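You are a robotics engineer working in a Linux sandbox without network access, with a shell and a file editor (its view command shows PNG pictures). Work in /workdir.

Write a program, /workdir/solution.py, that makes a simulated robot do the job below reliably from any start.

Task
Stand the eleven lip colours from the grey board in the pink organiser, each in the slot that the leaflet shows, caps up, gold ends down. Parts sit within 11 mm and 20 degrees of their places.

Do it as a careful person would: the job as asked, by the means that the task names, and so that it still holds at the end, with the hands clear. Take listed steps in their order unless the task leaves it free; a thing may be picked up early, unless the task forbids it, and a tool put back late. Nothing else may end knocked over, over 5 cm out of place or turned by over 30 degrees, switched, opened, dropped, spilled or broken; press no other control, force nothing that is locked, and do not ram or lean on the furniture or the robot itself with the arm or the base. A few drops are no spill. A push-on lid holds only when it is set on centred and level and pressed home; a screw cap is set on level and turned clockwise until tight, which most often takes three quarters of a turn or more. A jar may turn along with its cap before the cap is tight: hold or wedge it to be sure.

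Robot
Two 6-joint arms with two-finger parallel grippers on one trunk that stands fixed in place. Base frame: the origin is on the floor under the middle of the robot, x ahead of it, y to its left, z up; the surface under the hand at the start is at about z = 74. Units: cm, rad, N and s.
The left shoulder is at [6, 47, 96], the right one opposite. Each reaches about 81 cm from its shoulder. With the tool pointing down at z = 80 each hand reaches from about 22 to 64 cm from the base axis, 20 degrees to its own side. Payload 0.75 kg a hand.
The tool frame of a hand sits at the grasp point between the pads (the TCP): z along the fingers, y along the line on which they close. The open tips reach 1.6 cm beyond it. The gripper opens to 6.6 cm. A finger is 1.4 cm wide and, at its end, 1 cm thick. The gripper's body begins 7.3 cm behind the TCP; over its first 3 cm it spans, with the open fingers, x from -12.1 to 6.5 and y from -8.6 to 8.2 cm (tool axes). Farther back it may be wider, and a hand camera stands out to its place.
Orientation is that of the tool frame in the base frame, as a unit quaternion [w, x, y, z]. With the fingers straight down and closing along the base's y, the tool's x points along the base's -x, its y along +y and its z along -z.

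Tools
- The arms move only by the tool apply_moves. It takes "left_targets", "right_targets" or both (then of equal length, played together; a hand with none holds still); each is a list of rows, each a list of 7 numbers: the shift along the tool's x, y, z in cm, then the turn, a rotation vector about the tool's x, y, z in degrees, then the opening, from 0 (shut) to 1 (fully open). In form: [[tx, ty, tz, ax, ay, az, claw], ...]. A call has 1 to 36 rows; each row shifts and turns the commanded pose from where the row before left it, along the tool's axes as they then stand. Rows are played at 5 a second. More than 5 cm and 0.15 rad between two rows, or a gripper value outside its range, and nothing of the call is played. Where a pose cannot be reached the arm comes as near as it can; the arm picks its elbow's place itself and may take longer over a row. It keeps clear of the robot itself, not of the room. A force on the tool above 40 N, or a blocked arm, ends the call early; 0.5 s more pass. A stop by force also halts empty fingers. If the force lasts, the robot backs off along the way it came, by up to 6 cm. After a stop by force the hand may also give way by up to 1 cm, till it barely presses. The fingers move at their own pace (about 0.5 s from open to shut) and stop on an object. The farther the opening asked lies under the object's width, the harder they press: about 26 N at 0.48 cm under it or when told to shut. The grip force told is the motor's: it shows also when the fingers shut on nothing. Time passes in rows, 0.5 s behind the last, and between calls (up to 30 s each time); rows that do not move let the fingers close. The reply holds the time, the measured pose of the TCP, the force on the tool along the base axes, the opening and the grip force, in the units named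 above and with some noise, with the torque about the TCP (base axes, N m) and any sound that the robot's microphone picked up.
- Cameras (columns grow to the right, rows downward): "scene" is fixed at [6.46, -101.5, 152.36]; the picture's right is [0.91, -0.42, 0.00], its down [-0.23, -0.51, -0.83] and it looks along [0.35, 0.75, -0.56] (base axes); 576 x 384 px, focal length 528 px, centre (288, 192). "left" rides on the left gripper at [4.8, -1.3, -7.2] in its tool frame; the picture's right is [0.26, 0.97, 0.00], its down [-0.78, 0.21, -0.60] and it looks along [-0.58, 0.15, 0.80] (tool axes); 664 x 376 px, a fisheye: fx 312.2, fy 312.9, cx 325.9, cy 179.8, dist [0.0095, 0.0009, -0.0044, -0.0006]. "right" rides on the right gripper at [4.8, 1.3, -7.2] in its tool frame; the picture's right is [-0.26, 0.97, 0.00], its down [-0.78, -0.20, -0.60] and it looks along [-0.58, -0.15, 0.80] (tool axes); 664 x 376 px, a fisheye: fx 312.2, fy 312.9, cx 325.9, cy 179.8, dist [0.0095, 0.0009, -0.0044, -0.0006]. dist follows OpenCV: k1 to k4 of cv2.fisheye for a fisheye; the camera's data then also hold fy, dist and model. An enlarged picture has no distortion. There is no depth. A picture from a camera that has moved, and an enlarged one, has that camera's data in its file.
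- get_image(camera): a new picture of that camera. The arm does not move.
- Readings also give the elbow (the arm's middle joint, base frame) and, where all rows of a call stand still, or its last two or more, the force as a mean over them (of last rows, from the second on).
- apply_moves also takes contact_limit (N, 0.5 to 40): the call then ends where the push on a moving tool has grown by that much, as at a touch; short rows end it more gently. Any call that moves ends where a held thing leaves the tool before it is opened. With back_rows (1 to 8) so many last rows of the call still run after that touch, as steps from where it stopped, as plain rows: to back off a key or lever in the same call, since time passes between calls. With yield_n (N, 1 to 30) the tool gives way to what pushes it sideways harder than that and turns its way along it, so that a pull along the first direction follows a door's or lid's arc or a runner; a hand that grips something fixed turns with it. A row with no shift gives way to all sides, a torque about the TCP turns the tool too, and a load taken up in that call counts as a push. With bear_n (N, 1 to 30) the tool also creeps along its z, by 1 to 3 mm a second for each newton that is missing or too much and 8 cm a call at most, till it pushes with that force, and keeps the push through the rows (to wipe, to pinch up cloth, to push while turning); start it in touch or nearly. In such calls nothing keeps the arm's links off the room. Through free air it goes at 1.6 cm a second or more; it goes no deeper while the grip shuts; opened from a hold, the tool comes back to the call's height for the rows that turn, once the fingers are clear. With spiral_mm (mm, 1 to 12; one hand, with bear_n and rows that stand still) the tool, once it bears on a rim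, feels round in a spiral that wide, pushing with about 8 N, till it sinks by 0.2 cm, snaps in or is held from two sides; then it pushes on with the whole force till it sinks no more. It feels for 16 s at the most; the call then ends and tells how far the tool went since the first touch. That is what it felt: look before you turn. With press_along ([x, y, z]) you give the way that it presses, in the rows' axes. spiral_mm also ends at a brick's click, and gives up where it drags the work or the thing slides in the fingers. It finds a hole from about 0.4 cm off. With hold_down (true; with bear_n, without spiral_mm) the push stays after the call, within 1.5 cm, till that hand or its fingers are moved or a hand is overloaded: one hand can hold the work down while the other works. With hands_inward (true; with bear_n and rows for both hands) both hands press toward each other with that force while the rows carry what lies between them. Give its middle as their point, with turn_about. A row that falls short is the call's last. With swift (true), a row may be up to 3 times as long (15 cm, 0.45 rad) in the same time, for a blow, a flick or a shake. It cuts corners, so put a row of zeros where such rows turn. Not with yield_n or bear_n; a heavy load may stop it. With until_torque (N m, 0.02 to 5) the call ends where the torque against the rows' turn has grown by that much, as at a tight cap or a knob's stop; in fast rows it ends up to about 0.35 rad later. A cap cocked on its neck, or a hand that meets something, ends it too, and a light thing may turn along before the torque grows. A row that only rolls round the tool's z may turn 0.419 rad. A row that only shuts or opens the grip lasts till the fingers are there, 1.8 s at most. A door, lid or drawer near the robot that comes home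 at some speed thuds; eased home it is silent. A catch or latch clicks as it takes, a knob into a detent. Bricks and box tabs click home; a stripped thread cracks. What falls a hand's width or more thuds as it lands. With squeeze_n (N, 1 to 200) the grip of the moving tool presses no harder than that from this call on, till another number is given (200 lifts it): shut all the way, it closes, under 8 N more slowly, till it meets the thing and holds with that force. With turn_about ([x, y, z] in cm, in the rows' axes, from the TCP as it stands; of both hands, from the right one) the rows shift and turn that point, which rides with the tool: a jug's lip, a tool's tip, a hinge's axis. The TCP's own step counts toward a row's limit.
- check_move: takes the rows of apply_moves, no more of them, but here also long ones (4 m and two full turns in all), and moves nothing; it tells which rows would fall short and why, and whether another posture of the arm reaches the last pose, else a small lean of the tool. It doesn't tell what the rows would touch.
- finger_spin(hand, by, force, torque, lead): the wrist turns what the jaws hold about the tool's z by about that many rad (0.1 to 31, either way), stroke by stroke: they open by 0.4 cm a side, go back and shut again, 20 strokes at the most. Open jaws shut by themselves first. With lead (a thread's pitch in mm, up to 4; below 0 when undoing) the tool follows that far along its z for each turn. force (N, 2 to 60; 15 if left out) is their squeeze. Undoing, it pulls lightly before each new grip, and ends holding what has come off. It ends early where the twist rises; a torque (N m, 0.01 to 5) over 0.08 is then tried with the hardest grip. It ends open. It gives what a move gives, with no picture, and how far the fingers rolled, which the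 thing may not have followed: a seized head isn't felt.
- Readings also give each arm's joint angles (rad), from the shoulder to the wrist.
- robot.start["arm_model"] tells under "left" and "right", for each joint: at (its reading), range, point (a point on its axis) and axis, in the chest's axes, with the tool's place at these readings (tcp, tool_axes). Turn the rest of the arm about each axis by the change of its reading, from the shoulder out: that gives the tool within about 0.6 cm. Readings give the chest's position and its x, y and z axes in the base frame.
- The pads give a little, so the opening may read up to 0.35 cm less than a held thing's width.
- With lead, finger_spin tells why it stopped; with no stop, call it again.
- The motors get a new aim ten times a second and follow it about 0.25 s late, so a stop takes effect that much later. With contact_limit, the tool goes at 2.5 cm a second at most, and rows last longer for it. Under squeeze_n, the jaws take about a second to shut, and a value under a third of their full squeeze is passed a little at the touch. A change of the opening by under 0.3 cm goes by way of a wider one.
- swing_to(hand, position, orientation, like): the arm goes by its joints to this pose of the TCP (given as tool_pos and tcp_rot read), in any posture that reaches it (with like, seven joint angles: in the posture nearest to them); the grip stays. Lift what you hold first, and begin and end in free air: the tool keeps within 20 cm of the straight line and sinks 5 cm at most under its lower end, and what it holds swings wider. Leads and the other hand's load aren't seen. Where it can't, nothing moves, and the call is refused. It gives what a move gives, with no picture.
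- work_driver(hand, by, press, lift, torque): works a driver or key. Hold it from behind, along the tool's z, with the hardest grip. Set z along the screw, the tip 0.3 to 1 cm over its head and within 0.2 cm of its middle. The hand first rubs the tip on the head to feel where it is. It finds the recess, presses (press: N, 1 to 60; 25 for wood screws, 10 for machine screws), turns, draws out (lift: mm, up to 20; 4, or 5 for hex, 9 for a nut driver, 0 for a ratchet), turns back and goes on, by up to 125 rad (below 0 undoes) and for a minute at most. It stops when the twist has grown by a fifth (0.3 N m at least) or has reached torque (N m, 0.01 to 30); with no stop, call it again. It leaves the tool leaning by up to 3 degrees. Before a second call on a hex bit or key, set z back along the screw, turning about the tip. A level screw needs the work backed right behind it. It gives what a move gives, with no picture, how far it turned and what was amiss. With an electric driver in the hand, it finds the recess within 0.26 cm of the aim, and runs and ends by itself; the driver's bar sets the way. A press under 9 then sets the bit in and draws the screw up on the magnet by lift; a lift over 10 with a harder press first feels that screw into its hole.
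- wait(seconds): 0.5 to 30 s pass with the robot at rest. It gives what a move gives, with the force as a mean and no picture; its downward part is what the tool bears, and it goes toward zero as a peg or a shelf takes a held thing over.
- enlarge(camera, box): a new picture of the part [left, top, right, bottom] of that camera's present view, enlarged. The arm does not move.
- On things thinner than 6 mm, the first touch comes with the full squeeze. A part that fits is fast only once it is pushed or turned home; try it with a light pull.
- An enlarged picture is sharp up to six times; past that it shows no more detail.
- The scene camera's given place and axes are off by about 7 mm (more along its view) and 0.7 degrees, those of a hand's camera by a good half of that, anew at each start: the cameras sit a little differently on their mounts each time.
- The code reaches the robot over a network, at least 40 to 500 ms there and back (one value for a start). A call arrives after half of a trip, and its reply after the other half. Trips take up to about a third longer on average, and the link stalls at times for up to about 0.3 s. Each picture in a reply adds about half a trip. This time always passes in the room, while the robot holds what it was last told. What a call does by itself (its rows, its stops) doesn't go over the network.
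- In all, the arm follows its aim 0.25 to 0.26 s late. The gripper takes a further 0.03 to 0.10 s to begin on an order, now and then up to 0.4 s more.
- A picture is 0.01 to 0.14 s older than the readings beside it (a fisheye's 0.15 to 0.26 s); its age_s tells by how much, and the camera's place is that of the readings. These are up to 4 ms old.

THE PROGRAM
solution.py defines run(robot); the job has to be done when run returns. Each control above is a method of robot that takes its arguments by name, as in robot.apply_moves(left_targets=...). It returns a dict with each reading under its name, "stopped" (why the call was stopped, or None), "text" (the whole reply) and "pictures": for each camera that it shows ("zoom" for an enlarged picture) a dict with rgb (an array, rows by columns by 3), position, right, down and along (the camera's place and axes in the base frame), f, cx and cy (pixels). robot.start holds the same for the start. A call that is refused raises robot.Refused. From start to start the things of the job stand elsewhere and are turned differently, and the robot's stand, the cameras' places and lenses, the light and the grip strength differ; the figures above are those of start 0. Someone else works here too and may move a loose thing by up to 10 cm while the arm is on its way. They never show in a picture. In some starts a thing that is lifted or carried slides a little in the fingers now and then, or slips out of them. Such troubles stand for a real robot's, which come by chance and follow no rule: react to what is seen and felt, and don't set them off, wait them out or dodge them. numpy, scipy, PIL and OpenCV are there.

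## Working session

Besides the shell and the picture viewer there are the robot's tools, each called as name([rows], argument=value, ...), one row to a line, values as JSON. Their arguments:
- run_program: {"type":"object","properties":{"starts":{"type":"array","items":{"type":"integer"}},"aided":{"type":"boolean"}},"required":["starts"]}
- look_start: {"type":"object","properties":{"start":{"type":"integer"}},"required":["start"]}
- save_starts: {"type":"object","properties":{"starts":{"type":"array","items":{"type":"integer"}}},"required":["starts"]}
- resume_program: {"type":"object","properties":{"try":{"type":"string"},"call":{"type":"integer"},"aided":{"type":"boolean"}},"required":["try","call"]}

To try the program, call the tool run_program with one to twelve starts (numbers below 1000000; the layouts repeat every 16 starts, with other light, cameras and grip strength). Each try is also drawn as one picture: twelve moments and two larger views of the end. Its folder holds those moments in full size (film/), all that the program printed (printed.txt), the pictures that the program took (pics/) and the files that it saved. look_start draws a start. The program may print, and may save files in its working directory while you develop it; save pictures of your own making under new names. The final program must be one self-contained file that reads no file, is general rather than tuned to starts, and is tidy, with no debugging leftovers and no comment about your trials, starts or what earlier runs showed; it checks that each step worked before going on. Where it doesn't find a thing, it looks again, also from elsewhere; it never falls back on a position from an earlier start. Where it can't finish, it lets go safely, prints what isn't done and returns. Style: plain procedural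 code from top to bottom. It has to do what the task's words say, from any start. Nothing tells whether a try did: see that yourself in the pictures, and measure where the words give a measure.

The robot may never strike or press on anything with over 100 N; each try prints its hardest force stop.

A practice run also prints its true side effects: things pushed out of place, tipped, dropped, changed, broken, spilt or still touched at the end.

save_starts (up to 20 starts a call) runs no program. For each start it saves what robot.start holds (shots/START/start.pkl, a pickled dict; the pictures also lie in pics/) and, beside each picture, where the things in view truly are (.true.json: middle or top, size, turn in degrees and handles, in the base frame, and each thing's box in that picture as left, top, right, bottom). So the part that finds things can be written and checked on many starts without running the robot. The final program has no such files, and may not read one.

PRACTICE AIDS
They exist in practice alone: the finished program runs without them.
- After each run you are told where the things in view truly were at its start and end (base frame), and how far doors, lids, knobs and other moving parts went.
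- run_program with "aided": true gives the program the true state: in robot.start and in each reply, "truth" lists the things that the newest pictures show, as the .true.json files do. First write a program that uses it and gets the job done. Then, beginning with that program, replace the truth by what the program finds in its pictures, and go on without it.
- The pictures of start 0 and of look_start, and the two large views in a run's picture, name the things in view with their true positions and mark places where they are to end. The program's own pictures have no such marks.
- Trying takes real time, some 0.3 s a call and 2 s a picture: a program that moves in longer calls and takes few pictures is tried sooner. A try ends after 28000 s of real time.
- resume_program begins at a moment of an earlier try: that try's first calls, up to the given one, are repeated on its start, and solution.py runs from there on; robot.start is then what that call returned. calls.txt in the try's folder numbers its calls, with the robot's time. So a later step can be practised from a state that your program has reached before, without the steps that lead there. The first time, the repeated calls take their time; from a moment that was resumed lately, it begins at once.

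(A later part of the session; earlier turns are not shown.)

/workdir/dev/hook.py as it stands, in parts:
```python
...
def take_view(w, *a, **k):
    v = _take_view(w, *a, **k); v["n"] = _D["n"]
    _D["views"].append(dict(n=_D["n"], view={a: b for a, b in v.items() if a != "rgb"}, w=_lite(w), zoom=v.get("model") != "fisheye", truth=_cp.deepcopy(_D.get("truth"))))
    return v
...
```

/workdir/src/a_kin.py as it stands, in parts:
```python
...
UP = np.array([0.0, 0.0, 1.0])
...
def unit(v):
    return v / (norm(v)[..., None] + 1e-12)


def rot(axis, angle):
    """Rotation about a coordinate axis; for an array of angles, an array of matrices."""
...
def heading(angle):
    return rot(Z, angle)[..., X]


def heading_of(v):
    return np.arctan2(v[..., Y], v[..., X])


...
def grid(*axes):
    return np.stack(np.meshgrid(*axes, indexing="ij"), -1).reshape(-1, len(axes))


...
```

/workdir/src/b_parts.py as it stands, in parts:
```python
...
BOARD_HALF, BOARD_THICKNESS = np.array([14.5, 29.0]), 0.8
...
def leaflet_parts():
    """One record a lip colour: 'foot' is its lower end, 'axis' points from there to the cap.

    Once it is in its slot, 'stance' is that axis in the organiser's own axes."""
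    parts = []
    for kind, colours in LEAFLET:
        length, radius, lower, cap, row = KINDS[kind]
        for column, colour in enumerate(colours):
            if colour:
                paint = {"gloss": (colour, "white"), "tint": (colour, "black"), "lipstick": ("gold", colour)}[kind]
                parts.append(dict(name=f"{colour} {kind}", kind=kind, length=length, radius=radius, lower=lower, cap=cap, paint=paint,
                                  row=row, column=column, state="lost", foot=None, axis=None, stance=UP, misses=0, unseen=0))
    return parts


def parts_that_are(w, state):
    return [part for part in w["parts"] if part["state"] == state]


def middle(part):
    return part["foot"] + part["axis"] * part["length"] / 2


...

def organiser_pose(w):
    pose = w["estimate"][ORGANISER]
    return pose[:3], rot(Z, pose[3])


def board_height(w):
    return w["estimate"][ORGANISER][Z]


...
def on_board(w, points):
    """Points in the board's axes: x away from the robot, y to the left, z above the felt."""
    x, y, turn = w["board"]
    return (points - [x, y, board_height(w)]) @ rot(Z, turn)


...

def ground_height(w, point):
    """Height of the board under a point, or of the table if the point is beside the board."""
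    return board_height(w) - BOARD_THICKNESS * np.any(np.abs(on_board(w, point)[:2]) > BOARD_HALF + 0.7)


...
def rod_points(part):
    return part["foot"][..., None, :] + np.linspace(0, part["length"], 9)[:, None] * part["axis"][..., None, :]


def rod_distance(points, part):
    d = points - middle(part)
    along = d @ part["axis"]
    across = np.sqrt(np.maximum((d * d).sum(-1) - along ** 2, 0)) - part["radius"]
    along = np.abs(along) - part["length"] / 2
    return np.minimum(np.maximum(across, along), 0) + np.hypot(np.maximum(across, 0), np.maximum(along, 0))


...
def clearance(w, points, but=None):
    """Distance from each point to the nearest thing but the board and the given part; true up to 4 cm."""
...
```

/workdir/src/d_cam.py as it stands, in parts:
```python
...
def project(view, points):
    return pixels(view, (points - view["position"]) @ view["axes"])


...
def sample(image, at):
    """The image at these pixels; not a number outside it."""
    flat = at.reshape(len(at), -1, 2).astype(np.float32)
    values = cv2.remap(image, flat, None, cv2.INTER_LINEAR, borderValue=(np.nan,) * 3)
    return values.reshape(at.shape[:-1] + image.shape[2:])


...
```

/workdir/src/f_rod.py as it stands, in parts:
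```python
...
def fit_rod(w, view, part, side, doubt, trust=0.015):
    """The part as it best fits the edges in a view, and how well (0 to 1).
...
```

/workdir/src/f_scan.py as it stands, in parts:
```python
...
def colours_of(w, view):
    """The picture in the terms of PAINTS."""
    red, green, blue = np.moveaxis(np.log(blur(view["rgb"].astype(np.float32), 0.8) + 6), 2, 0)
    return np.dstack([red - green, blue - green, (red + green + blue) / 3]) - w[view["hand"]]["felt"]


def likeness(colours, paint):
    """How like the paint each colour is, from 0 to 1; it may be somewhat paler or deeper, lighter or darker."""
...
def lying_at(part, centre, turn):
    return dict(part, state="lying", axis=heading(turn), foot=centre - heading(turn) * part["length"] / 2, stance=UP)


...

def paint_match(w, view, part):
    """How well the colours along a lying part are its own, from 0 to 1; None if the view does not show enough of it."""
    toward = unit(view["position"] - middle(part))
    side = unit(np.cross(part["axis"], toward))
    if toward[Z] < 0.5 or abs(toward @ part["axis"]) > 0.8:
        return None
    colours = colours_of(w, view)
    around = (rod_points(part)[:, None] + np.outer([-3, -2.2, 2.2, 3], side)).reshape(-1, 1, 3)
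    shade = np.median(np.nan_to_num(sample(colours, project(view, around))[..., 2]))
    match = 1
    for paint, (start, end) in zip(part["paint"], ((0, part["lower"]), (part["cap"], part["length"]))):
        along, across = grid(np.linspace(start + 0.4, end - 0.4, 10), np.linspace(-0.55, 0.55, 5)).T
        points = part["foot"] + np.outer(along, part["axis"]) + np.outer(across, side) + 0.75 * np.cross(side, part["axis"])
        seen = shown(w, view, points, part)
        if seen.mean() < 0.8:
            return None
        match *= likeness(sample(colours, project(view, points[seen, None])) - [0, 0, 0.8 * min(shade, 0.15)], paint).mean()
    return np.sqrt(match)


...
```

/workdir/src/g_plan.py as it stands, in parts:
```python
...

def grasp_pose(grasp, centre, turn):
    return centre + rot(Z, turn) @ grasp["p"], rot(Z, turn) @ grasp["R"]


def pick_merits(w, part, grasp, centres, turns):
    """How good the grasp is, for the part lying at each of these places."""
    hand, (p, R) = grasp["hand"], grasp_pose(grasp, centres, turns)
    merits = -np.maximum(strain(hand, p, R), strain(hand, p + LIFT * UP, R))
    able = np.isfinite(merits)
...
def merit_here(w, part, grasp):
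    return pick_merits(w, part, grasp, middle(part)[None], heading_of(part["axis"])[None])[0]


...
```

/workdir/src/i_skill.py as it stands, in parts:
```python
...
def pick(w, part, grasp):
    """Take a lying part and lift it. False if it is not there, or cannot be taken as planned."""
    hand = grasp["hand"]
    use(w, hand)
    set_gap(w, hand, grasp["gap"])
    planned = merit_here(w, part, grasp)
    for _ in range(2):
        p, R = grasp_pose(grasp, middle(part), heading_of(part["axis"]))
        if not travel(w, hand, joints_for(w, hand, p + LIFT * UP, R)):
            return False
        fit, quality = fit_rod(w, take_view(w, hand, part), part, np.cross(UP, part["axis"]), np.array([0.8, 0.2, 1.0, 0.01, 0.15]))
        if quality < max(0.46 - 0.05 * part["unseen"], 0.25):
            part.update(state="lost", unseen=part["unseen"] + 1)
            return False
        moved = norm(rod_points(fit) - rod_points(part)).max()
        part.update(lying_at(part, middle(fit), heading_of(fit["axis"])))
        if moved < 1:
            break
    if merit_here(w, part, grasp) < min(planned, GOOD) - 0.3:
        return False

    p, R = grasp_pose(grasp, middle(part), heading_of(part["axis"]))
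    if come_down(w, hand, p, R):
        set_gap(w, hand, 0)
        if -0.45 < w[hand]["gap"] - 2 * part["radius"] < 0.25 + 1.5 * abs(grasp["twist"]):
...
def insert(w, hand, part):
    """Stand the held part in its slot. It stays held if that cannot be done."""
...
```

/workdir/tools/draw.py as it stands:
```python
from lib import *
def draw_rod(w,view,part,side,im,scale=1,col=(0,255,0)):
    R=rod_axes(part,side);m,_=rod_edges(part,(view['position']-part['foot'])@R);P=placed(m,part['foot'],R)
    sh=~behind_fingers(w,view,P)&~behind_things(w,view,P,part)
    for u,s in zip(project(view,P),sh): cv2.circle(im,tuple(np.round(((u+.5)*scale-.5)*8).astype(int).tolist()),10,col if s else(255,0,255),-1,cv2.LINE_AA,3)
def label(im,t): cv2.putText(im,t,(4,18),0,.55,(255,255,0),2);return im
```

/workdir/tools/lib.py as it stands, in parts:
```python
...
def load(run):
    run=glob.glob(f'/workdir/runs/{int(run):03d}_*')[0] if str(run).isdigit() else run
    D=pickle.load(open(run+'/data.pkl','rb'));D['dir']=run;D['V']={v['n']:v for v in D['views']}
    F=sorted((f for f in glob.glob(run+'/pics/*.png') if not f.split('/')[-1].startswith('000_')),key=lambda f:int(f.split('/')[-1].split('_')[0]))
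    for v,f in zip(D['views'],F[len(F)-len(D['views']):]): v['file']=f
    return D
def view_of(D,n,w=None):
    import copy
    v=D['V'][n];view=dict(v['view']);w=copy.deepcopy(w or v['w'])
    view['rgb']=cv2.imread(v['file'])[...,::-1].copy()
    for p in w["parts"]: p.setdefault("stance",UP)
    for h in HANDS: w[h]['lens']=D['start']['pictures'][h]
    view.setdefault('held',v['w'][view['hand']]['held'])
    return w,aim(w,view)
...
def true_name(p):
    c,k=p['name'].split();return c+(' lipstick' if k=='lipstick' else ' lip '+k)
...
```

```bash
cd /workdir && cat dev/hook.py && cat tools/lib.py && cat tools/drops.py && ls runs | tail -22 && grep -n "pink tint" runs/017_start57/log.txt | tail -40 | cut -c1-220
```

```text
# ================= development only
import pickle as _pk, time as _tm, copy as _cp
_D = dict(views=[], calls=[], notes=[], n=0)
_LOGF = open("log.txt", "w")
def say(*a):
    print(f"[{_D['n']}]", *[np.round(x, 2) if isinstance(x, (np.ndarray, float, np.floating)) else x for x in a], file=_LOGF, flush=True)
def _lite(w):
    return _cp.deepcopy({k: ({a: b for a, b in v.items() if a != "lens"} if k in HANDS else v) for k, v in w.items() if k != "robot"})
class _Proxy:
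    def __init__(s, r): s.r = r; s.start = r.start; s.Refused = r.Refused
    def __getattr__(s, name):
        def call(**k):
            try: out = getattr(s.r, name)(**k)
            except s.r.Refused as e:
                say("REFUSED", name, e); raise
            _D["n"] += 1
            _D["calls"].append(dict(n=_D["n"], name=name, k=k, r={a: b for a, b in out.items() if a not in ("pictures",)}))
            if out.get("truth"): _D["truth"] = {**_D.get("truth", {}), **{t["name"]: t for t in (out["truth"]["things"] if isinstance(out["truth"], dict) else out["truth"])}}
            if out.get("stopped"): say("STOPPED", out["stopped"])
            if "out of reach" in out.get("text", ""): say("SHORT", [l for l in out["text"].split("\n") if "out of reach" in l])
            snd = [l for l in out.get("text", "").split("\n") if "sound" in l.lower() or "heard" in l.lower()]
            if snd: say("SOUND", snd)
            return out
        return call
_take_view = take_view
def take_view(w, *a, **k):
    v = _take_view(w, *a, **k); v["n"] = _D["n"]
    _D["views"].append(dict(n=_D["n"], view={a: b for a, b in v.items() if a != "rgb"}, w=_lite(w), zoom=v.get("model") != "fisheye", truth=_cp.deepcopy(_D.get("truth"))))
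    return v
def _spy(name, show):
    f = globals().get(name)
    if f is None: return
    def g(*a, **k):
        t = _tm.process_time(); out = f(*a, **k); say(name, *show(a, out), f"{_tm.process_time()-t:.1f}s"); return out
    globals()[name] = g
def _true(w, p):
    c, k = p["name"].split(); T = _D.get("truth") or {}
    t, o = T.get(c + (" lipstick" if k == "lipstick" else " lip " + k)), T.get("pink stepped organiser")
    return ("T", middle(p) - t["centre"] - np.r_[w["estimate"][24:26] - o["centre"][:2], board_height(w) - 74.8]) if t and o else ()
_spy("fit_organiser", lambda a, o: (float(o[0]), o[1][24:27] - a[0]["estimate"][24:27], float(np.degrees(o[1][27] - a[0]["estimate"][27]))))
_spy("calibrate", lambda a, o: (a[1], len(o), np.degrees(a[0]["estimate"][ARM_ERRORS[a[1]]][:9]), a[0]["estimate"][ARM_ERRORS[a[1]]][9:]))
def _rod(a, o):
    A = rod_axes(a[2], a[3]); _D.setdefault("fits", []).append(dict(n=a[1]["n"], prior=dict(a[2]), side=a[3], doubt=a[4], fit=dict(o[0]), quality=o[1]))
    return (a[2]["name"], a[2]["state"], float(o[1]), "top", (rod_points(o[0])[-1] - rod_points(a[2])[-1]) @ A, "foot", (o[0]["foot"] - a[2]["foot"]) @ A, *_true(a[0], o[0]))
_spy("fit_rod", _rod)
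_way = way_to
def way_to(w, hand, goal):
    o = _way(w, hand, goal)
    if o is None: say("NOWAY", hand, w[hand]["q"], goal)
    return o
_spy("rims_in_place", lambda a, o: (o,))
_spy("nudge", lambda a, o: (a[3][2], o, a[0][a[1]]["force"]))
_spy("set_gap", lambda a, o: (a[1], a[2], a[0][a[1]]["gap"]))
_spy("plan_move", lambda a, o: (a[1]["name"], "EARLY" * (len(a) > 2), float(o["merit"]), *((o["grasp"]["hand"], np.degrees(o["grasp"]["slant"]), o["place"] and np.r_[o["place"][0][:2], np.degrees(o["place"][1])]) if "grasp" in o else ())))
_spy("come_to_slot", lambda a, o: (o, float(a[2]["merit"]), np.degrees([a[2]["bearing"], a[2]["lean"]]), a[2]["depth"]))
_spy("lower_into_slot", lambda a, o: (o,))
_spy("stands", lambda a, o: (a[2]["name"], o, a[2]["stance"][:2]))
_st = straighten
def straighten(w, part):
    s = part["stance"].copy(); o = _st(w, part)
    if s[2] < 0.99: say("straighten", part["name"], s[:2], o)
    return o
_spy("search_organiser", lambda a, o: (o, a[0]["estimate"][24:28]))
_spy("fit_board", lambda a, o: (a[0]["board"],))
_spy("scan", lambda a, o: ("lost:", [p["name"] for p in parts_that_are(a[0], "lost")], "doubtful", len(o)))
_spy("pick", lambda a, o: (a[1]["name"], o, a[1]["state"]))
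_spy("make_move", lambda a, o: ("=====", a[1]["name"], a[1]["state"]))
_run = run
def run(robot):
    try: _run(_Proxy(robot))
    finally:
        say("END")
        _D["start"] = {k: v for k, v in robot.start.items()}
        _pk.dump(_D, open("data.pkl", "wb"))
import glob,pickle,sys,json,time
exec(''.join(open(f).read() for f in sorted(glob.glob('/workdir/src/*.py'))),globals())
np.set_printoptions(precision=2,suppress=True,linewidth=200)
def load(run):
    run=glob.glob(f'/workdir/runs/{int(run):03d}_*')[0] if str(run).isdigit() else run
    D=pickle.load(open(run+'/data.pkl','rb'));D['dir']=run;D['V']={v['n']:v for v in D['views']}
    F=sorted((f for f in glob.glob(run+'/pics/*.png') if not f.split('/')[-1].startswith('000_')),key=lambda f:int(f.split('/')[-1].split('_')[0]))
    for v,f in zip(D['views'],F[len(F)-len(D['views']):]): v['file']=f
    return D
def view_of(D,n,w=None):
    import copy
    v=D['V'][n];view=dict(v['view']);w=copy.deepcopy(w or v['w'])
    view['rgb']=cv2.imread(v['file'])[...,::-1].copy()
    for p in w["parts"]: p.setdefault("stance",UP)
    for h in HANDS: w[h]['lens']=D['start']['pictures'][h]
    view.setdefault('held',v['w'][view['hand']]['held'])
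    return w,aim(w,view)
def save(name,rgb): cv2.imwrite(name,np.ascontiguousarray(np.clip(np.nan_to_num(rgb),0,255).astype(np.uint8)[...,::-1]))
def sheet(name,ims,cols):
    h=max(i.shape[0] for i in ims);wd=max(i.shape[1] for i in ims)
    out=np.zeros((h*((len(ims)+cols-1)//cols),wd*cols,3),np.float32)
    for k,i in enumerate(ims): out[k//cols*h:k//cols*h+i.shape[0],k%cols*wd:k%cols*wd+i.shape[1]]=i if i.ndim==3 else i[...,None]
    save(name,out)
def true_name(p):
    c,k=p['name'].split();return c+(' lipstick' if k=='lipstick' else ' lip '+k)
def all_truth(D):
    T={}
    for v in D['views'][::-1]: T.update(v['truth'] or {})
    return T
def cal_view(D,n):
    import os
    w=D['V'][n]['w']
    if os.path.exists(D['dir']+'/cal.pkl') and n<57+10*('011' in D['dir']): w=dict(w,**pickle.load(open(D['dir']+'/cal.pkl','rb')))
    return view_of(D,n,w)
SURVEYS=sorted(glob.glob('/workdir/runs/011_*'))+['/workdir/runs/009_start3','/workdir/runs/010_start104']
import sys;sys.path.insert(0,'/workdir/tools')
from lib import *
import re
for d in sorted(glob.glob(f'/workdir/runs/{sys.argv[1]}*')):
    D=pickle.load(open(d+'/data.pkl','rb'));L=open(d+'/log.txt').read().split('\n');print(d[-11:])
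    for i,l in enumerate(L):
        if 'DROPPED' in l or 'left the tool' in l:
            n=int(re.match(r'\[(\d+)',l)[1]);name=None
            for k in L[i::-1]:
                m=re.search(r'plan_move (\w+ \w+) .*(None|\])',k)
                if m: name=m[1];kind='ins' if m[2]=='None' else 'lay';break
            r=D['calls'][n-1]['r'];h='left' if 'left_targets' in D['calls'][n-1]['k'] else 'right';p=np.array(r[h+'_tool_pos']);at=None
            for c in D['calls'][n:]:
                T=c['r'].get('truth');T=T['things'] if isinstance(T,dict) else T
                t=[t for t in T or [] if t['name']==true_name(dict(name=name))]
                if t and 'pos' not in c['name'] and c['name'] in('get_image','enlarge'): at=(np.array(t[0]['centre']),t[0].get('tilt'));break
            print('  ',n,'inj' if 'DROPPED' in l else 'real',name,kind,p.round(0),*( (at[0].round(0),at[1],'moved',round(norm((at[0]-p)[:2]))) if at else ('never seen',)))
013_start7
014_start18
014_start23
014_start25
014_start26
014_start28
014_start29
015_start32
015_start33
015_start37
015_start38
015_start40
015_start43
015_start46
015_start47
016_start33
017_start49
017_start50
017_start54
017_start57
017_start61
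017_start63
504:[544] pick pink tint False lost 0.8s
505:[544] make_move ===== pink tint lost 0.8s
508:[547] fit_rod pink tint lying 0.7 top [-1.25  0.    0.16] foot [0.32 0.   0.31] T [ 0.02 -0.09  0.  ] 0.6s
510:[547] plan_move pink tint  0.77 right 65.0 None 0.2s
512:[550] fit_rod pink tint lying 0.71 top [ 0.01  0.03 -0.14] foot [ 0.    0.04 -0.14] T [0.09 0.03 0.04] 0.8s
516:[555] pick pink tint False lost 0.9s
517:[555] make_move ===== pink tint lost 0.9s
520:[558] fit_rod pink tint lying 0.68 top [-1.3   0.   -0.08] foot [ 0.21 -0.    0.05] T [0.   0.01 0.  ] 0.4s
522:[558] plan_move pink tint  0.77 right 65.0 None 0.1s
524:[561] fit_rod pink tint lying 0.62 top [-0.05  0.06 -0.13] foot [ 0.02  0.07 -0.13] T [0.05 0.13 0.07] 0.6s
528:[566] pick pink tint False lost 0.7s
529:[566] make_move ===== pink tint lost 0.7s
532:[569] fit_rod pink tint lying 0.68 top [-0.99 -0.   -0.26] foot [ 0.51 -0.   -0.13] T [ 0.02  0.14 -0.  ] 0.4s
534:[569] plan_move pink tint  0.77 right 65.0 None 0.1s
536:[572] fit_rod pink tint lying 0.58 top [-0.03  0.03 -0.13] foot [ 0.04  0.04 -0.13] T [0.08 0.25 0.03] 0.6s
540:[577] pick pink tint False lost 0.7s
541:[577] make_move ===== pink tint lost 0.7s
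544:[580] fit_rod pink tint lying 0.69 top [-1.23 -0.    0.22] foot [0.28 0.   0.35] T [ 0.04  0.14 -0.  ] 0.4s
864:[900] plan_move pink tint  0.58 right 45.0 None 0.1s
866:[903] fit_rod pink tint lying 0.69 top [-0.01  0.1  -0.65] foot [ 0.03  0.1  -0.65] T [0.   0.16 0.1 ] 0.5s
870:[908] pick pink tint True held 0.6s
873:[911] make_move ===== pink tint lost 0.7s
874:[914] fit_rod pink tint lying 0.65 top [-0.35 -0.   -0.17] foot [-0.32 -0.   -0.17] T [-0.15 -0.15 -0.  ] 0.4s
876:[914] plan_move pink tint  -0.03 right 45.0 [ 49.49 -14.81 240.  ] 8.7s
878:[918] fit_rod pink tint lying 0.73 top [-0.06  0.09 -0.27] foot [ 0.    0.1  -0.27] T [-0.02  0.09  0.1 ] 0.5s
882:[923] pick pink tint True held 0.6s
886:[929] make_move ===== pink tint lying 0.6s
887:[929] plan_move pink tint  0.58 right 45.0 None 0.2s
889:[932] fit_rod pink tint lying 0.67 top [ 0.06  0.09 -0.27] foot [ 0.05  0.09 -0.27] T [0.06 0.1  0.09] 0.7s
893:[937] pick pink tint True held 0.7s
896:[940] fit_rod pink tint held 0.67 top [ 0.04 -0.05 -0.07] foot [-0.   -0.03 -0.07] T [ 0.11 -0.03 -0.1 ] 0.6s
900:[944] fit_rod pink tint held 0.69 top [-0.   -0.    0.03] foot [0.   0.02 0.03] T [-0.07  0.02 -0.1 ] 0.6s
906:[950] fit_rod pink tint held 0.68 top [0.   0.   0.02] foot [ 0.01 -0.    0.02] T [-0.08  0.01 -0.14] 0.7s
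909:[953] fit_rod pink tint standing 0.7 top [ 0.03  0.08 -0.06] foot [ 0.1  -0.02 -0.06] T [-0.02 -0.   -0.06] 0.5s
910:[953] stands pink tint True [0.   0.01] 0.5s
911:[953] make_move ===== pink tint standing 3.6s
924:[962] fit_rod pink tint standing 0.76 top [ 0.12  0.07 -0.01] foot [ 0.15 -0.01 -0.01] T [ 0.04 -0.03 -0.01] 0.5s
925:[962] stands pink tint True [0.02 0.01] 0.5s
949:[979] fit_rod pink tint standing 0.76 top [0.08 0.07 0.09] foot [0.06 0.01 0.09] T [-0.01  0.    0.09] 0.6s
950:[979] stands pink tint True [0.01 0.01] 0.6s
```

```bash
cd /workdir && sed -n 484,522p runs/017_start57/log.txt | cut -c1-200; cat tools/fits.py; python tools/fits.py runs/017_start57 3 1 547 550 558
```

```text
[524] set_gap right 6.6 6.57 0.0s
[526] fit_rod pink tint lying 0.71 top [-1.16 -0.    0.18] foot [ 0.37 -0.    0.31] T [ 0.02 -0.11 -0.  ] 0.6s
[526] scan lost: [] doubtful 0 0.9s
[526] plan_move pink tint  0.77 right 65.0 None 0.2s
[527] set_gap right 3.4 3.39 0.0s
[529] fit_rod pink tint lying 0.69 top [-0.04  0.02 -0.15] foot [-0.02  0.02 -0.15] T [0.06 0.04 0.02] 0.7s
[531] nudge 77.48 [0.12 0.07 0.36] [-4.4 -2.8  5.9] 0.0s
[532] nudge 77.48 [0.23 0.13 0.36] [-6.4 -4.6 10.1] 0.0s
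[533] pick pink tint False lost 0.7s
[533] make_move ===== pink tint lost 0.7s
[533] straighten purple gloss [-0.25 -0.21] False
[534] set_gap right 6.6 6.62 0.0s
[536] fit_rod pink tint lying 0.71 top [-1.2   0.    0.18] foot [0.36 0.   0.32] T [ 0.01 -0.09  0.  ] 0.6s
[536] scan lost: [] doubtful 0 0.9s
[536] plan_move pink tint  0.77 right 65.0 None 0.2s
[537] set_gap right 3.4 3.39 0.0s
[539] fit_rod pink tint lying 0.69 top [ 0.02  0.02 -0.16] foot [ 0.02  0.03 -0.16] T [0.11 0.04 0.03] 0.7s
[541] nudge 77.49 [0.26 0.08 0.28] [-1.8 -2.   3.6] 0.0s
[542] nudge 76.79 [0.43 0.13 0.95] [-5.2 -4.9 14.1] 0.0s
[543] nudge 76.79 [0.44 0.16 0.93] [ 0.  -4.5 18.8] 0.0s
[544] pick pink tint False lost 0.8s
[544] make_move ===== pink tint lost 0.8s
[544] straighten purple gloss [-0.25 -0.21] False
[545] set_gap right 6.6 6.6 0.0s
[547] fit_rod pink tint lying 0.7 top [-1.25  0.    0.16] foot [0.32 0.   0.31] T [ 0.02 -0.09  0.  ] 0.6s
[547] scan lost: [] doubtful 0 0.9s
[547] plan_move pink tint  0.77 right 65.0 None 0.2s
[548] set_gap right 3.4 3.42 0.0s
[550] fit_rod pink tint lying 0.71 top [ 0.01  0.03 -0.14] foot [ 0.    0.04 -0.14] T [0.09 0.03 0.04] 0.8s
[552] nudge 77.5 [0.06 0.   0.26] [-2.7 -1.8  5.9] 0.0s
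[553] nudge 76.8 [0.47 0.25 0.94] [-4.8 -4.8 12.6] 0.0s
[554] nudge 76.8 [0.51 0.24 0.91] [ 1.7 -1.1 17.7] 0.0s
[555] pick pink tint False lost 0.9s
[555] make_move ===== pink tint lost 0.9s
[555] straighten purple gloss [-0.25 -0.21] False
[556] set_gap right 6.6 6.59 0.0s
[558] fit_rod pink tint lying 0.68 top [-1.3   0.   -0.08] foot [ 0.21 -0.    0.05] T [0.   0.01 0.  ] 0.4s
[558] scan lost: [] doubtful 0 0.7s
[558] plan_move pink tint  0.77 right 65.0 None 0.1s
import sys;sys.path.insert(0,'/workdir/tools')
from draw import *
# fits.py RUNDIR cols scale n... : overlays of logged rod fits (green) and priors (red) -> /tmp/m.png
D=load('/workdir/runs/'+sys.argv[1]);ims=[];s=float(sys.argv[3])
for n in map(int,sys.argv[4:]):
    w,v=view_of(D,n);im=cv2.resize(v['rgb'],None,fx=s,fy=s,interpolation=cv2.INTER_AREA);t=str(n)
    for f in D['fits']:
        if f['n']==n: draw_rod(w,v,f['fit'],f['side'],im,s);t+=f" {f['quality']:.2f}"
    if not D['V'][n]['zoom']:
        pl,R=organiser_pose(w)
        for u in project(v,placed(RIM_POINTS,pl,R)): cv2.circle(im,tuple(np.round((u+.5)*s-.5).astype(int).tolist()),1,(0,255,255),-1)
    ims.append(label(im,t))
sheet('/tmp/m.png',ims,int(sys.argv[2]))Traceback (most recent call last):
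  File "/workdir/tools/fits.py", line 4, in <module>
    D=load('/workdir/runs/'+sys.argv[1]);ims=[];s=float(sys.argv[3])
  File "/workdir/tools/lib.py", line 6, in load
    D=pickle.load(open(run+'/data.pkl','rb'));D['dir']=run;D['V']={v['n']:v for v in D['views']}
                  ~~~~^^^^^^^^^^^^^^^^^^^^^^
FileNotFoundError: [Errno 2] No such file or directory: '/workdir/runs/runs/017_start57/data.pkl'
```

```bash
cd /workdir && python tools/fits.py 017_start57 2 0.9 547 550 558 580
```

```text
(no output)
```

View /tmp/m.png

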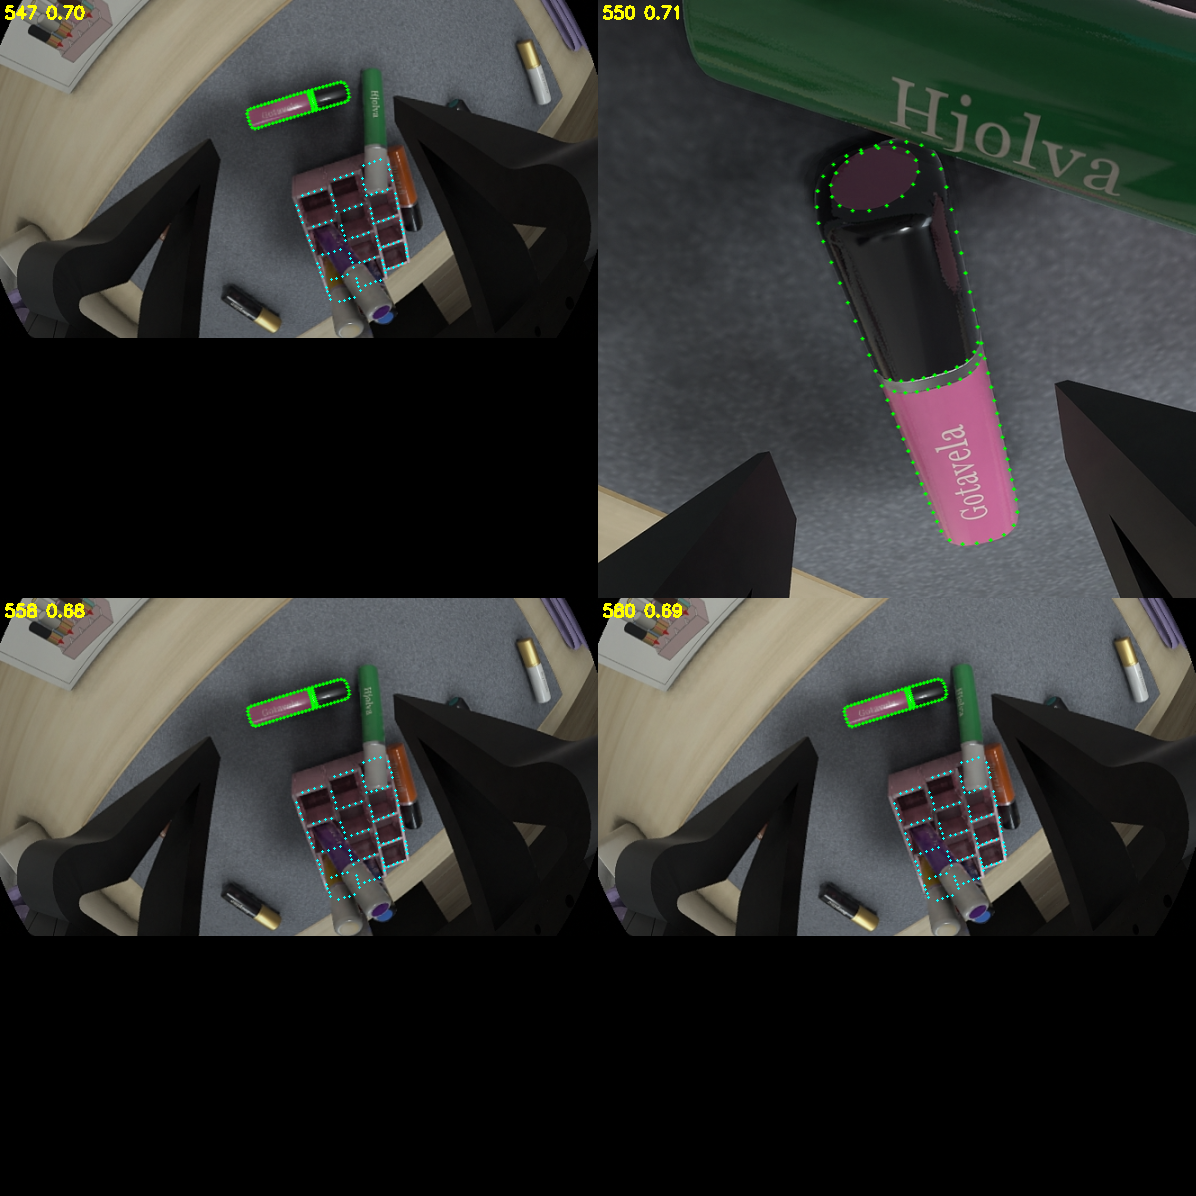

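```bash
cd /workdir && python - <<'E'
import sys;sys.path.insert(0,'tools')
from lib import *
for d in sorted(glob.glob('runs/017_*')):
    D=pickle.load(open(d+'/data.pkl','rb'))
    w=D['views'][-1]['w']
    print(d[-7:],'board',w['board'].round(2),'org',w['estimate'][24:28].round(2))
    T=D['truth']
    for p in w['parts']:
        if p['state']!='standing':
            t=T.get(true_name(p)); print('   ',p['name'],p['state'],np.round(t['centre'],1),'tilt',t.get('tilt'),'turn',t.get('turn'),'onboard',on_board(w,np.array(t['centre'])).round(1))
t=D['truth'];print({k:(np.round(v['centre'],0).tolist(),np.round(v['size'],0).tolist()) for k,v in t.items() if 'lip' not in k})
print(t['red lip gloss'])
E
```

```text
start49 board [ 44.   -13.    -0.07] org [31.94 -7.93 74.71 -0.01]
    red gloss missing [-23.7 -57.7   0.9] tilt 90 turn None onboard [-64.4 -49.3 -73.8]
    brown lipstick lying [ 31.6 -14.6  75.8] tilt 90 turn None onboard [-12.3  -2.5   1.1]
start50 board [49.5  -9.5  -0.02] org [44.57 -7.28 74.74  5.56]
    blue tint missing [ 25.1 -22.    1. ] tilt 90 turn None onboard [-24.2 -12.9 -73.7]
start54 board [ 42.   -13.     0.05] org [ 46.36 -11.03  74.84   3.71]
    red gloss lying [35.5  1.1 75.7] tilt 90 turn None onboard [-5.8 14.4  0.9]
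    purple gloss lying [35.   3.2 75.7] tilt 90 turn None onboard [-6.1 16.5  0.9]
start57 board [ 43.5  -14.5   -0.05] org [ 38.89 -11.48  74.75   5.83]
    orange tint lying [ 37.4 -16.8  75.7] tilt 90 turn None onboard [-6.  -2.6  0.9]
start61 board [53.   -9.5  -0.02] org [42.83 -8.05 74.88  5.91]
    yellow gloss missing [ 16.5 -37.6   0.9] tilt 90 turn None onboard [-36.  -28.7 -74. ]
    teal tint missing [ 22.4 -16.1   0.9] tilt 90 turn None onboard [-30.5  -7.1 -74. ]
    white lipstick missing [ -92.5 -119.3    1. ] tilt 90 turn None onboard [-143.6 -112.3  -73.9]
start63 board [47.5  4.5  0. ] org [39.71  1.46 74.73 -0.09]
    brown lipstick lying [48.7 -0.5 75.8] tilt 90 turn None onboard [ 1.2 -5.   1.1]Traceback (most recent call last):
  File "<stdin>", line 11, in <module>
KeyError: 'size'
```

```bash
cd /workdir && python tools/drops.py 017 | grep -E "start|never|, 0\.\]|  1\.\]" | cut -c1-150; cat tools/slips.py; python - <<'E'
import json,glob
f=sorted(glob.glob('/workdir/shots/0/pics/*scene*.true.json'))[0]
T=json.load(open(f));T=T['things'] if isinstance(T,dict) else T
for t in T:
    if 'lip' not in t['name'] or 'red' in t['name']: print({k:v for k,v in t.items() if k!='box'})
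E
```

```text
017_start49
   120 inj red gloss ins [ 32. -16.  94.] [-24. -58.   1.] 90 moved 70
017_start50
   238 inj blue tint ins [45. -8. 99.] [ 25. -22.   1.] 90 moved 24
017_start54
017_start57
017_start61
   122 inj yellow gloss ins [ 44. -11.  95.] [ 16. -38.   1.] 90 moved 38
   249 inj teal tint ins [ 43. -15.  93.] [ 22. -16.   1.] 90 moved 21
017_start63
import sys;sys.path.insert(0,'/workdir/tools')
from lib import *
for d in sorted(sum((glob.glob(f'/workdir/runs/{a}*') for a in sys.argv[1:]),[])):
    try: D=pickle.load(open(d+'/data.pkl','rb'))
    except Exception: continue
    t0=None
    for c in (D.get('calls',[]) if isinstance(D,dict) else []):
        r=c['r']
        for h in HANDS:
            rows=c['k'].get(h+'_targets')
            if rows and len(rows)==1 and rows[0][6]==0: t0=r['time'];p0=np.array(r[h+'_tool_pos']);hh=h
        if r.get('stopped') and 'left the tool' in r['stopped']:
            print(d.split('/')[-1],c['n'],'t',r['time'],'since grip',round(r['time']-t0,1),'from',p0,'at',np.array(r[hh+'_tool_pos']),'gap',r[hh+'_gripper_width'],[l for l in r['text'].split('\n') if 'sound' in l.lower()])
{'name': 'pink stepped organiser', 'centre': [53.5, -7.5, 77.7], 'size': [11.1, 8.4, 5.8], 'yaw': -164.0, 'tilt': 0, 'foot_top_z': [74.8, 80.6]}
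{'name': 'red lip gloss', 'centre': [36.8, -26.1, 75.7], 'size': [1.8, 1.8, 10.6], 'yaw': -98.0, 'tilt': 90, 'foot_top_z': [74.8, 76.6]}
{'name': 'grey felt board', 'centre': [43.3, -8.3, 74.4], 'size': [58.0, 29.0, 0.8], 'yaw': -92.0, 'tilt': 0, 'foot_top_z': [74.0, 74.8]}
{'name': 'white washing basket', 'centre': [52.5, 39.0, 78.5], 'size': [31.0, 25.0, 9.0], 'yaw': 180.0, 'tilt': 0, 'foot_top_z': [74.0, 83.0]}
{'name': 'lilac t-shirt', 'centre': [54.8, 39.8, 78.8], 'corners': [[40.0, 46.2, 75.1], [44.7, 31.3, 74.6], [62.3, 33.5, 80.5], [61.9, 48.8, 74.7]], 'top_z': 88.8}
```

```bash
cd /workdir && python tools/slips.py 013 014 015 017 | cut -c1-150; cat tools/jumps.py; python tools/jumps.py 014 015 2>&1 | tail -20 | cut -c1-160
```

```text
013_start2 62 t 173.0 since grip 4.3 from [ 51.94 -21.96  76.88] at [ 47.41 -17.81  88.25] gap 0.02 []
013_start20 399 t 882.0 since grip 10.2 from [ 41.07 -27.06  76.53] at [ 43.28 -24.94  78.32] gap 0.0 []
014_start28 375 t 855.5 since grip 6.3 from [45.76  8.61 76.89] at [48.59  4.91 90.2 ] gap 0.0 []
014_start28 401 t 918.1 since grip 2.5 from [47.74 10.82 76.27] at [47.89 10.88 80.13] gap 0.0 []
015_start33 144 t 372.2 since grip 7.9 from [41.87 -0.65 76.28] at [42.93 -1.87 80.97] gap 0.0 []
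015_start37 279 t 585.5 since grip 11.2 from [45.9  21.47 76.52] at [47.96 21.76 78.45] gap 0.0 []
015_start37 310 t 643.7 since grip 2.8 from [53.64 -0.25 77.16] at [52.94 -0.79 79.11] gap 0.0 []
015_start46 102 t 286.9 since grip 3.5 from [ 49.93 -10.69  76.9 ] at [ 49.75 -10.93  80.12] gap 0.01 []
015_start47 100 t 279.0 since grip 4.8 from [35.84 17.15 76.8 ] at [36.6  15.58 90.12] gap 0.0 []
017_start54 575 t 1203.0 since grip 2.2 from [ 34.33 -13.96  76.66] at [ 34.18 -14.03  80.96] gap 0.0 []
017_start63 590 t 1315.8 since grip 2.6 from [ 39.48 -13.1   76.82] at [ 39.56 -13.35  81.09] gap 0.0 []
import sys;sys.path.insert(0,'/workdir/tools')
from lib import *
# things that moved while no hand was near
for run in sys.argv[1:]:
    D=pickle.load(open(run+'/data.pkl','rb'));last={};tool=[];hist=[]
    for c in D.get('calls',[]):
        r=c['r']
        if 'left_tool_pos' in r: tool=[np.array(r[h+'_tool_pos']) for h in HANDS]
        hist.append(tool)
        T=r.get('truth');T=T['things'] if isinstance(T,dict) else T
        for t in T or []:
            if 'centre' not in t or 'shirt' in t['name']: continue
            p=np.array(t['centre'])
            if t['name'] in last:
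                o,n0=last[t['name']];d=min([norm(x-o) for h in hist[n0-1:] for x in h],default=99)
                if norm(p-o)>1 and (d>7 or 'organiser' in t['name']): print(run[-12:],n0,c['n'],t['name'],o,p,'nearest hand',round(d,1),'t',r.get('time'))
            last[t['name']]=(p,c['n'])
Traceback (most recent call last):
  File "/workdir/tools/jumps.py", line 5, in <module>
    D=pickle.load(open(run+'/data.pkl','rb'));last={};tool=[];hist=[]
                  ~~~~^^^^^^^^^^^^^^^^^^^^^^
FileNotFoundError: [Errno 2] No such file or directory: '014/data.pkl'
```

```bash
cd /workdir && python tools/jumps.py runs/013_* runs/014_* runs/015_* 2>&1 | cut -c1-160 | tail -30
```

```text
/013_start12 418 419 orange lip tint [52.9 -6.4 80.8] [52.  -7.2 80.8] nearest hand 11.6 t 929.1
s/013_start2 288 289 black lipstick [49.  12.1 75.8] [50.9 13.  75.8] nearest hand 8.1 t None
s/013_start3 12 13 red lip gloss [ 38.  -17.5  75.7] [ 46.7 -17.7  75.7] nearest hand 13.6 t 39.1
/015_start37 356 357 blue lip tint [ 62.3 -17.8  75.7] [ 62.7 -16.   75.7] nearest hand 9.5 t None
```

```bash
cd /workdir && rm -rf old/src_017 && cp -r src old/src_017 && grep -h plan_move runs/01[45]_*/log.txt | grep -v EARLY | awk '{print $5}' | sort -n | head -12 | tr '\n' ' ' && python - <<'E'
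import re
def sub(f,a,b):
    s=open(f).read(); assert s.count(a)==1,(f,a,s.count(a)); open(f,'w').write(s.replace(a,b))
# --- poses of parts that are not level
sub('src/b_parts.py','''def organiser_pose(w):''','''def lie_of(part):
    """Middle, heading and slope of a lying part."""
    return middle(part), heading_of(part["axis"]), np.arcsin(part["axis"][Z])


def organiser_pose(w):''')
sub('src/b_parts.py','''def ground_height(w, point):
    """Height of the board under a point, or of the table if the point is beside the board."""
    return board_height(w) - BOARD_THICKNESS * np.any(np.abs(on_board(w, point)[:2]) > BOARD_HALF + 0.7)
''','''def ground_height(w, points):
    """Height of the board under each point, or of the table if the point is beside the board."""
    return board_height(w) - BOARD_THICKNESS * np.any(np.abs(on_board(w, points)[..., :2]) > BOARD_HALF + 0.7, -1)
''')
sub('src/b_parts.py','''state="lost", foot=None, axis=None, stance=UP, misses=0, unseen=0))''','''state="lost", foot=None, axis=None, stance=UP, propped=False, misses=0, unseen=0))''')
sub('src/g_plan.py','''def grasp_pose(grasp, centre, turn):
    return centre + rot(Z, turn) @ grasp["p"], rot(Z, turn) @ grasp["R"]


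def pick_merits(w, part, grasp, centres, turns):
    """How good the grasp is, for the part lying at each of these places."""
    hand, (p, R) = grasp["hand"], grasp_pose(grasp, centres, turns)
''','''def grasp_pose(grasp, centre, turn, slope=0.0):
    R = rot(Z, turn) @ rot(Y, -slope)
    return centre + R @ grasp["p"], R @ grasp["R"]


def pick_merits(w, part, grasp, centres, turns, slope=0.0):
    """How good the grasp is, for the part lying at each of these places."""
    hand, (p, R) = grasp["hand"], grasp_pose(grasp, centres, turns, slope)
''')
sub('src/g_plan.py','''    return pick_merits(w, part, grasp, middle(part)[None], heading_of(part["axis"])[None])[0]
''','''    centre, turn, slope = lie_of(part)
    return pick_merits(w, part, grasp, centre[None], turn[None], slope)[0]
''')
s=open('src/i_skill.py').read()
s=s.replace('grasp_pose(grasp, middle(part), heading_of(part["axis"]))','grasp_pose(grasp, *lie_of(part))')
open('src/i_skill.py','w').write(s)
sub('src/i_skill.py','''        fit, quality = fit_rod(w, take_view(w, hand, part), part, np.cross(UP, part["axis"]), np.array([0.8, 0.2, 1.0, 0.01, 0.15]))
''','''        fit, quality = fit_lying(w, take_view(w, hand, part), part, np.array([0.8, 0.2, 1.0, 0.01, 0.15]))
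''')
sub('src/i_skill.py','''        part.update(lying_at(part, middle(fit), heading_of(fit["axis"])))
        if moved < 1:''','''        part.update(fit)
        if moved < 1:''')
sub('src/f_scan.py','''    return dict(part, state="lying", axis=heading(turn), foot=centre - heading(turn) * part["length"] / 2, stance=UP)
''','''    return dict(part, state="lying", axis=heading(turn), foot=centre - heading(turn) * part["length"] / 2, stance=UP, propped=False)


def fit_lying(w, view, part, doubt):
    """As fit_rod, for a part that lies level or, with its height and slope in doubt too, is propped on something."""
    side = np.cross(UP, part["axis"])
    if part["propped"]:
        return fit_rod(w, view, part, side, np.maximum(doubt, [0.7, 0.7, 0.9, 0.18, 0.2]))
    fit, quality = fit_rod(w, view, part, side, doubt)
    return lying_at(part, middle(fit), heading_of(fit["axis"])), quality
''')
sub('src/f_scan.py','''def paint_match(w, view, part):''','''def relief(w, part, points):
    """The height at which a ball as thick as the part would rest, over each of these points."""
    heights = board_height(w) + part["radius"] + np.arange(0, 7, 0.2)
    touches = clearance(w, points[..., None, :] * [1, 1, 0] + np.outer(heights, UP), part) < part["radius"] - 0.1
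    return np.maximum((touches * heights).max(-1) + 0.1, ground_height(w, points) + part["radius"]).astype(np.float32)


def match_propped(w, view, part):
    """How much the likeliest place in a view looks like the part resting on other things, and the part lying there."""
    scale, corner = 2.5, view["position"] * [1, 1, 0] - [24, 24, 0]
    cells = np.arange(48 * scale) / scale
    heights = relief(w, part, corner + grid(cells, cells, [0]).reshape(len(cells), -1, 3))
    maps = [likeness(colours_of(w, view), paint) for paint in part["paint"]]
    half, slopes = part["length"] / 2, np.radians(np.arange(-48, 49, 4))
    along = np.r_[np.linspace(0.6, part["lower"] - 0.5, 5), np.linspace(part["cap"] + 0.5, 2 * half - 0.6, 5)] - half
    random = np.random.default_rng(0)
    places = random.uniform([5, 5, 0], [43, 43, 2 * np.pi], (60000, 3))
    for spread in (1.2, 0.6, 0.3, 0):
        # Of all slopes, the part takes the one that brings its middle lowest.
        centres, ways = places * [1, 1, 0], heading(places[:, 2])
        under = [np.nan_to_num(sample(heights, scale * (centres[:, None] + np.cos(slope) * along[:, None] * ways[:, None])[..., 1::-1]))
                 - np.sin(slope) * along for slope in slopes]
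        rests = np.max(under, 2)
        slope = slopes[rests.argmin(0), None]
        centres, axes = corner + centres + np.outer(rests.min(0), UP), np.cos(slope) * ways + np.sin(slope) * UP
        side = unit(np.cross(axes, view["position"] - centres))
        scores = 1
        for image, stretch in zip(maps, np.split(along, 2)):
            points = centres[:, None] + stretch[:, None] * axes[:, None]
            seen = [np.nan_to_num(sample(image, project(view, points + off * side[:, None]))).mean(1) for off in (-0.5, 0.5, -1.6, 1.6)]
            scores = scores * np.maximum(seen[0] + seen[1] - 0.8 * (seen[2] + seen[3]), 0.02) / 2
        scores = np.sqrt(scores) * (centres[:, Z] > ground_height(w, centres) + part["radius"] + 0.25)
        best = np.argsort(-scores)[:40]
        places = np.tile(places[best], (100, 1)) + spread * random.normal(0, [0.7, 0.7, 0.2], (4000, 3))
    return scores[best[0]], dict(part, state="lying", foot=centres[best[0]] - half * axes[best[0]], axis=axes[best[0]], stance=UP, propped=True)


def paint_match(w, view, part):''')
E
grep -n "def scan" -A18 src/f_scan.py | head -30
```

```text
0.13 0.17 0.2 0.25 0.29 0.31 0.35 0.35 0.37 0.4 0.4 0.4 173:def scan(w, view):
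174-    """Note which lying parts a view no longer shows where they were, and which lost ones it shows. Gives doubtful places."""
175-    for part in parts_that_are(w, "lying"):
176-        match = paint_match(w, view, part)
177-        if match is not None and match < 0.12:
178-            part["state"] = "lost"
179-    doubtful = []
180-    for score, part, guess in match_parts(w, view) if parts_that_are(w, "lost") else []:
181-        if score > 0.25 and all(rod_distance(rod_points(guess), other).min() > 0 for other in parts_that_are(w, "lying")):
182-            fit, quality = fit_rod(w, view, guess, np.cross(UP, guess["axis"]), np.array([0.5, 0.1, 0.7, 0.01, 0.3]))
183-            if quality > 0.3 and (paint_match(w, view, fit) or 0) > 0.42:
184-                part.update(lying_at(part, middle(fit), heading_of(fit["axis"])))
185-            elif score > 0.33:
186-                doubtful.append((part, middle(guess)))
187-    return doubtful
188-
189-
190-def look_from_either_hand(w, point, distance):
191-    for hand in HANDS if point[Y] < w["board"][1] else HANDS[::-1]:
```

```bash
cd /workdir && python - <<'E'
def sub(f,a,b):
    s=open(f).read(); assert s.count(a)==1,(f,a,s.count(a)); open(f,'w').write(s.replace(a,b))
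sub('src/f_scan.py','''        if score > 0.25 and all(rod_distance(rod_points(guess), other).min() > 0 for other in parts_that_are(w, "lying")):
            fit, quality = fit_rod(w, view, guess, np.cross(UP, guess["axis"]), np.array([0.5, 0.1, 0.7, 0.01, 0.3]))
            if quality > 0.3 and (paint_match(w, view, fit) or 0) > 0.42:
                part.update(lying_at(part, middle(fit), heading_of(fit["axis"])))
            elif score > 0.33:
                doubtful.append((part, middle(guess)))
''','''        free = all(rod_distance(rod_points(guess), other).min() > 0 for other in parts_that_are(w, "lying"))
        guesses = [(score * free, guess)] + ([match_propped(w, view, part)] if part["foot"] is not None else [])
        best = 0.3
        for score, guess in guesses:
            fit, quality = fit_lying(w, view, guess, np.array([0.5, 0.1, 0.7, 0.01, 0.3])) if score > 0.25 else (guess, 0)
            if quality > best + 0.1 * guess["propped"] and (paint_match(w, view, fit) or 0) > 0.42:
                best = quality
                part.update(fit)
            elif score > 0.33:
                doubtful.append((part, middle(guess)))
''')
sub('tools/lib.py','''p.setdefault("stance",UP)''','''p.setdefault("stance",UP);p.setdefault("propped",False)''')
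E
cat > tools/propeval.py <<'E'
import sys;sys.path.insert(0,'/workdir/tools')
from lib import *
# views of wide pictures in which a lost/missing part is truly raised: does match_propped find it?
for d in sorted(sum((glob.glob(f'/workdir/runs/{a}*') for a in sys.argv[1:]),[])):
    D=load(d);cnt={}
    for v in D['views']:
        if v['zoom'] or not v['truth']: continue
        c=D['calls'][v['n']-1]['r'].get('truth');c=c['things'] if isinstance(c,dict) else c
        T={t['name']:t for t in c or []}
        for p in v['w']['parts']:
            t=T.get(true_name(p))
            if t and p['state'] in('lost','missing','lying') and p['foot'] is not None and t['centre'][2]>76.1:
                key=(p['name'],tuple(np.round(t['centre'])));cnt[key]=cnt.get(key,0)+1
                if cnt[key]>5: continue
                w,view=view_of(D,v['n']);part=[x for x in w['parts'] if x['name']==p['name']][0];part['state']='lost'
                t0=time.process_time();s,g=match_propped(w,view,part);t1=time.process_time()-t0
                fit,q=fit_lying(w,view,g,np.array([0.5, 0.1, 0.7, 0.01, 0.3]))
                off=np.r_[w["estimate"][24:26]-np.array(v['truth']['pink stepped organiser']['centre'][:2]),board_height(w)-74.8]
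                print(d[-7:],v['n'],p['name'],p['state'],'tilt',t['tilt'],'z',t['centre'][2],f'| s {s:.2f} {t1:.1f}s',middle(g)-t['centre']-off,round(90-abs(np.degrees(lie_of(g)[2]))),f'| q {q:.2f}',middle(fit)-t['centre']-off,round(90-abs(np.degrees(lie_of(fit)[2]))),'pm',paint_match(w,view,fit) and round(float(paint_match(w,view,fit)),2))
E
python tools/propeval.py 017
```

```text
Traceback (most recent call last):
  File "/workdir/tools/propeval.py", line 16, in <module>
    t0=time.process_time();s,g=match_propped(w,view,part);t1=time.process_time()-t0
                               ~~~~~~~~~~~~~^^^^^^^^^^^^^
  File "<string>", line 1074, in match_propped
  File "<string>", line 527, in sample
cv2.error: OpenCV(4.12.0) /io/opencv/modules/imgproc/src/imgwarp.cpp:1713: error: (-215:Assertion failed) dst.cols < SHRT_MAX && dst.rows < SHRT_MAX && src.cols < SHRT_MAX && src.rows < SHRT_MAX in function 'remap'
```

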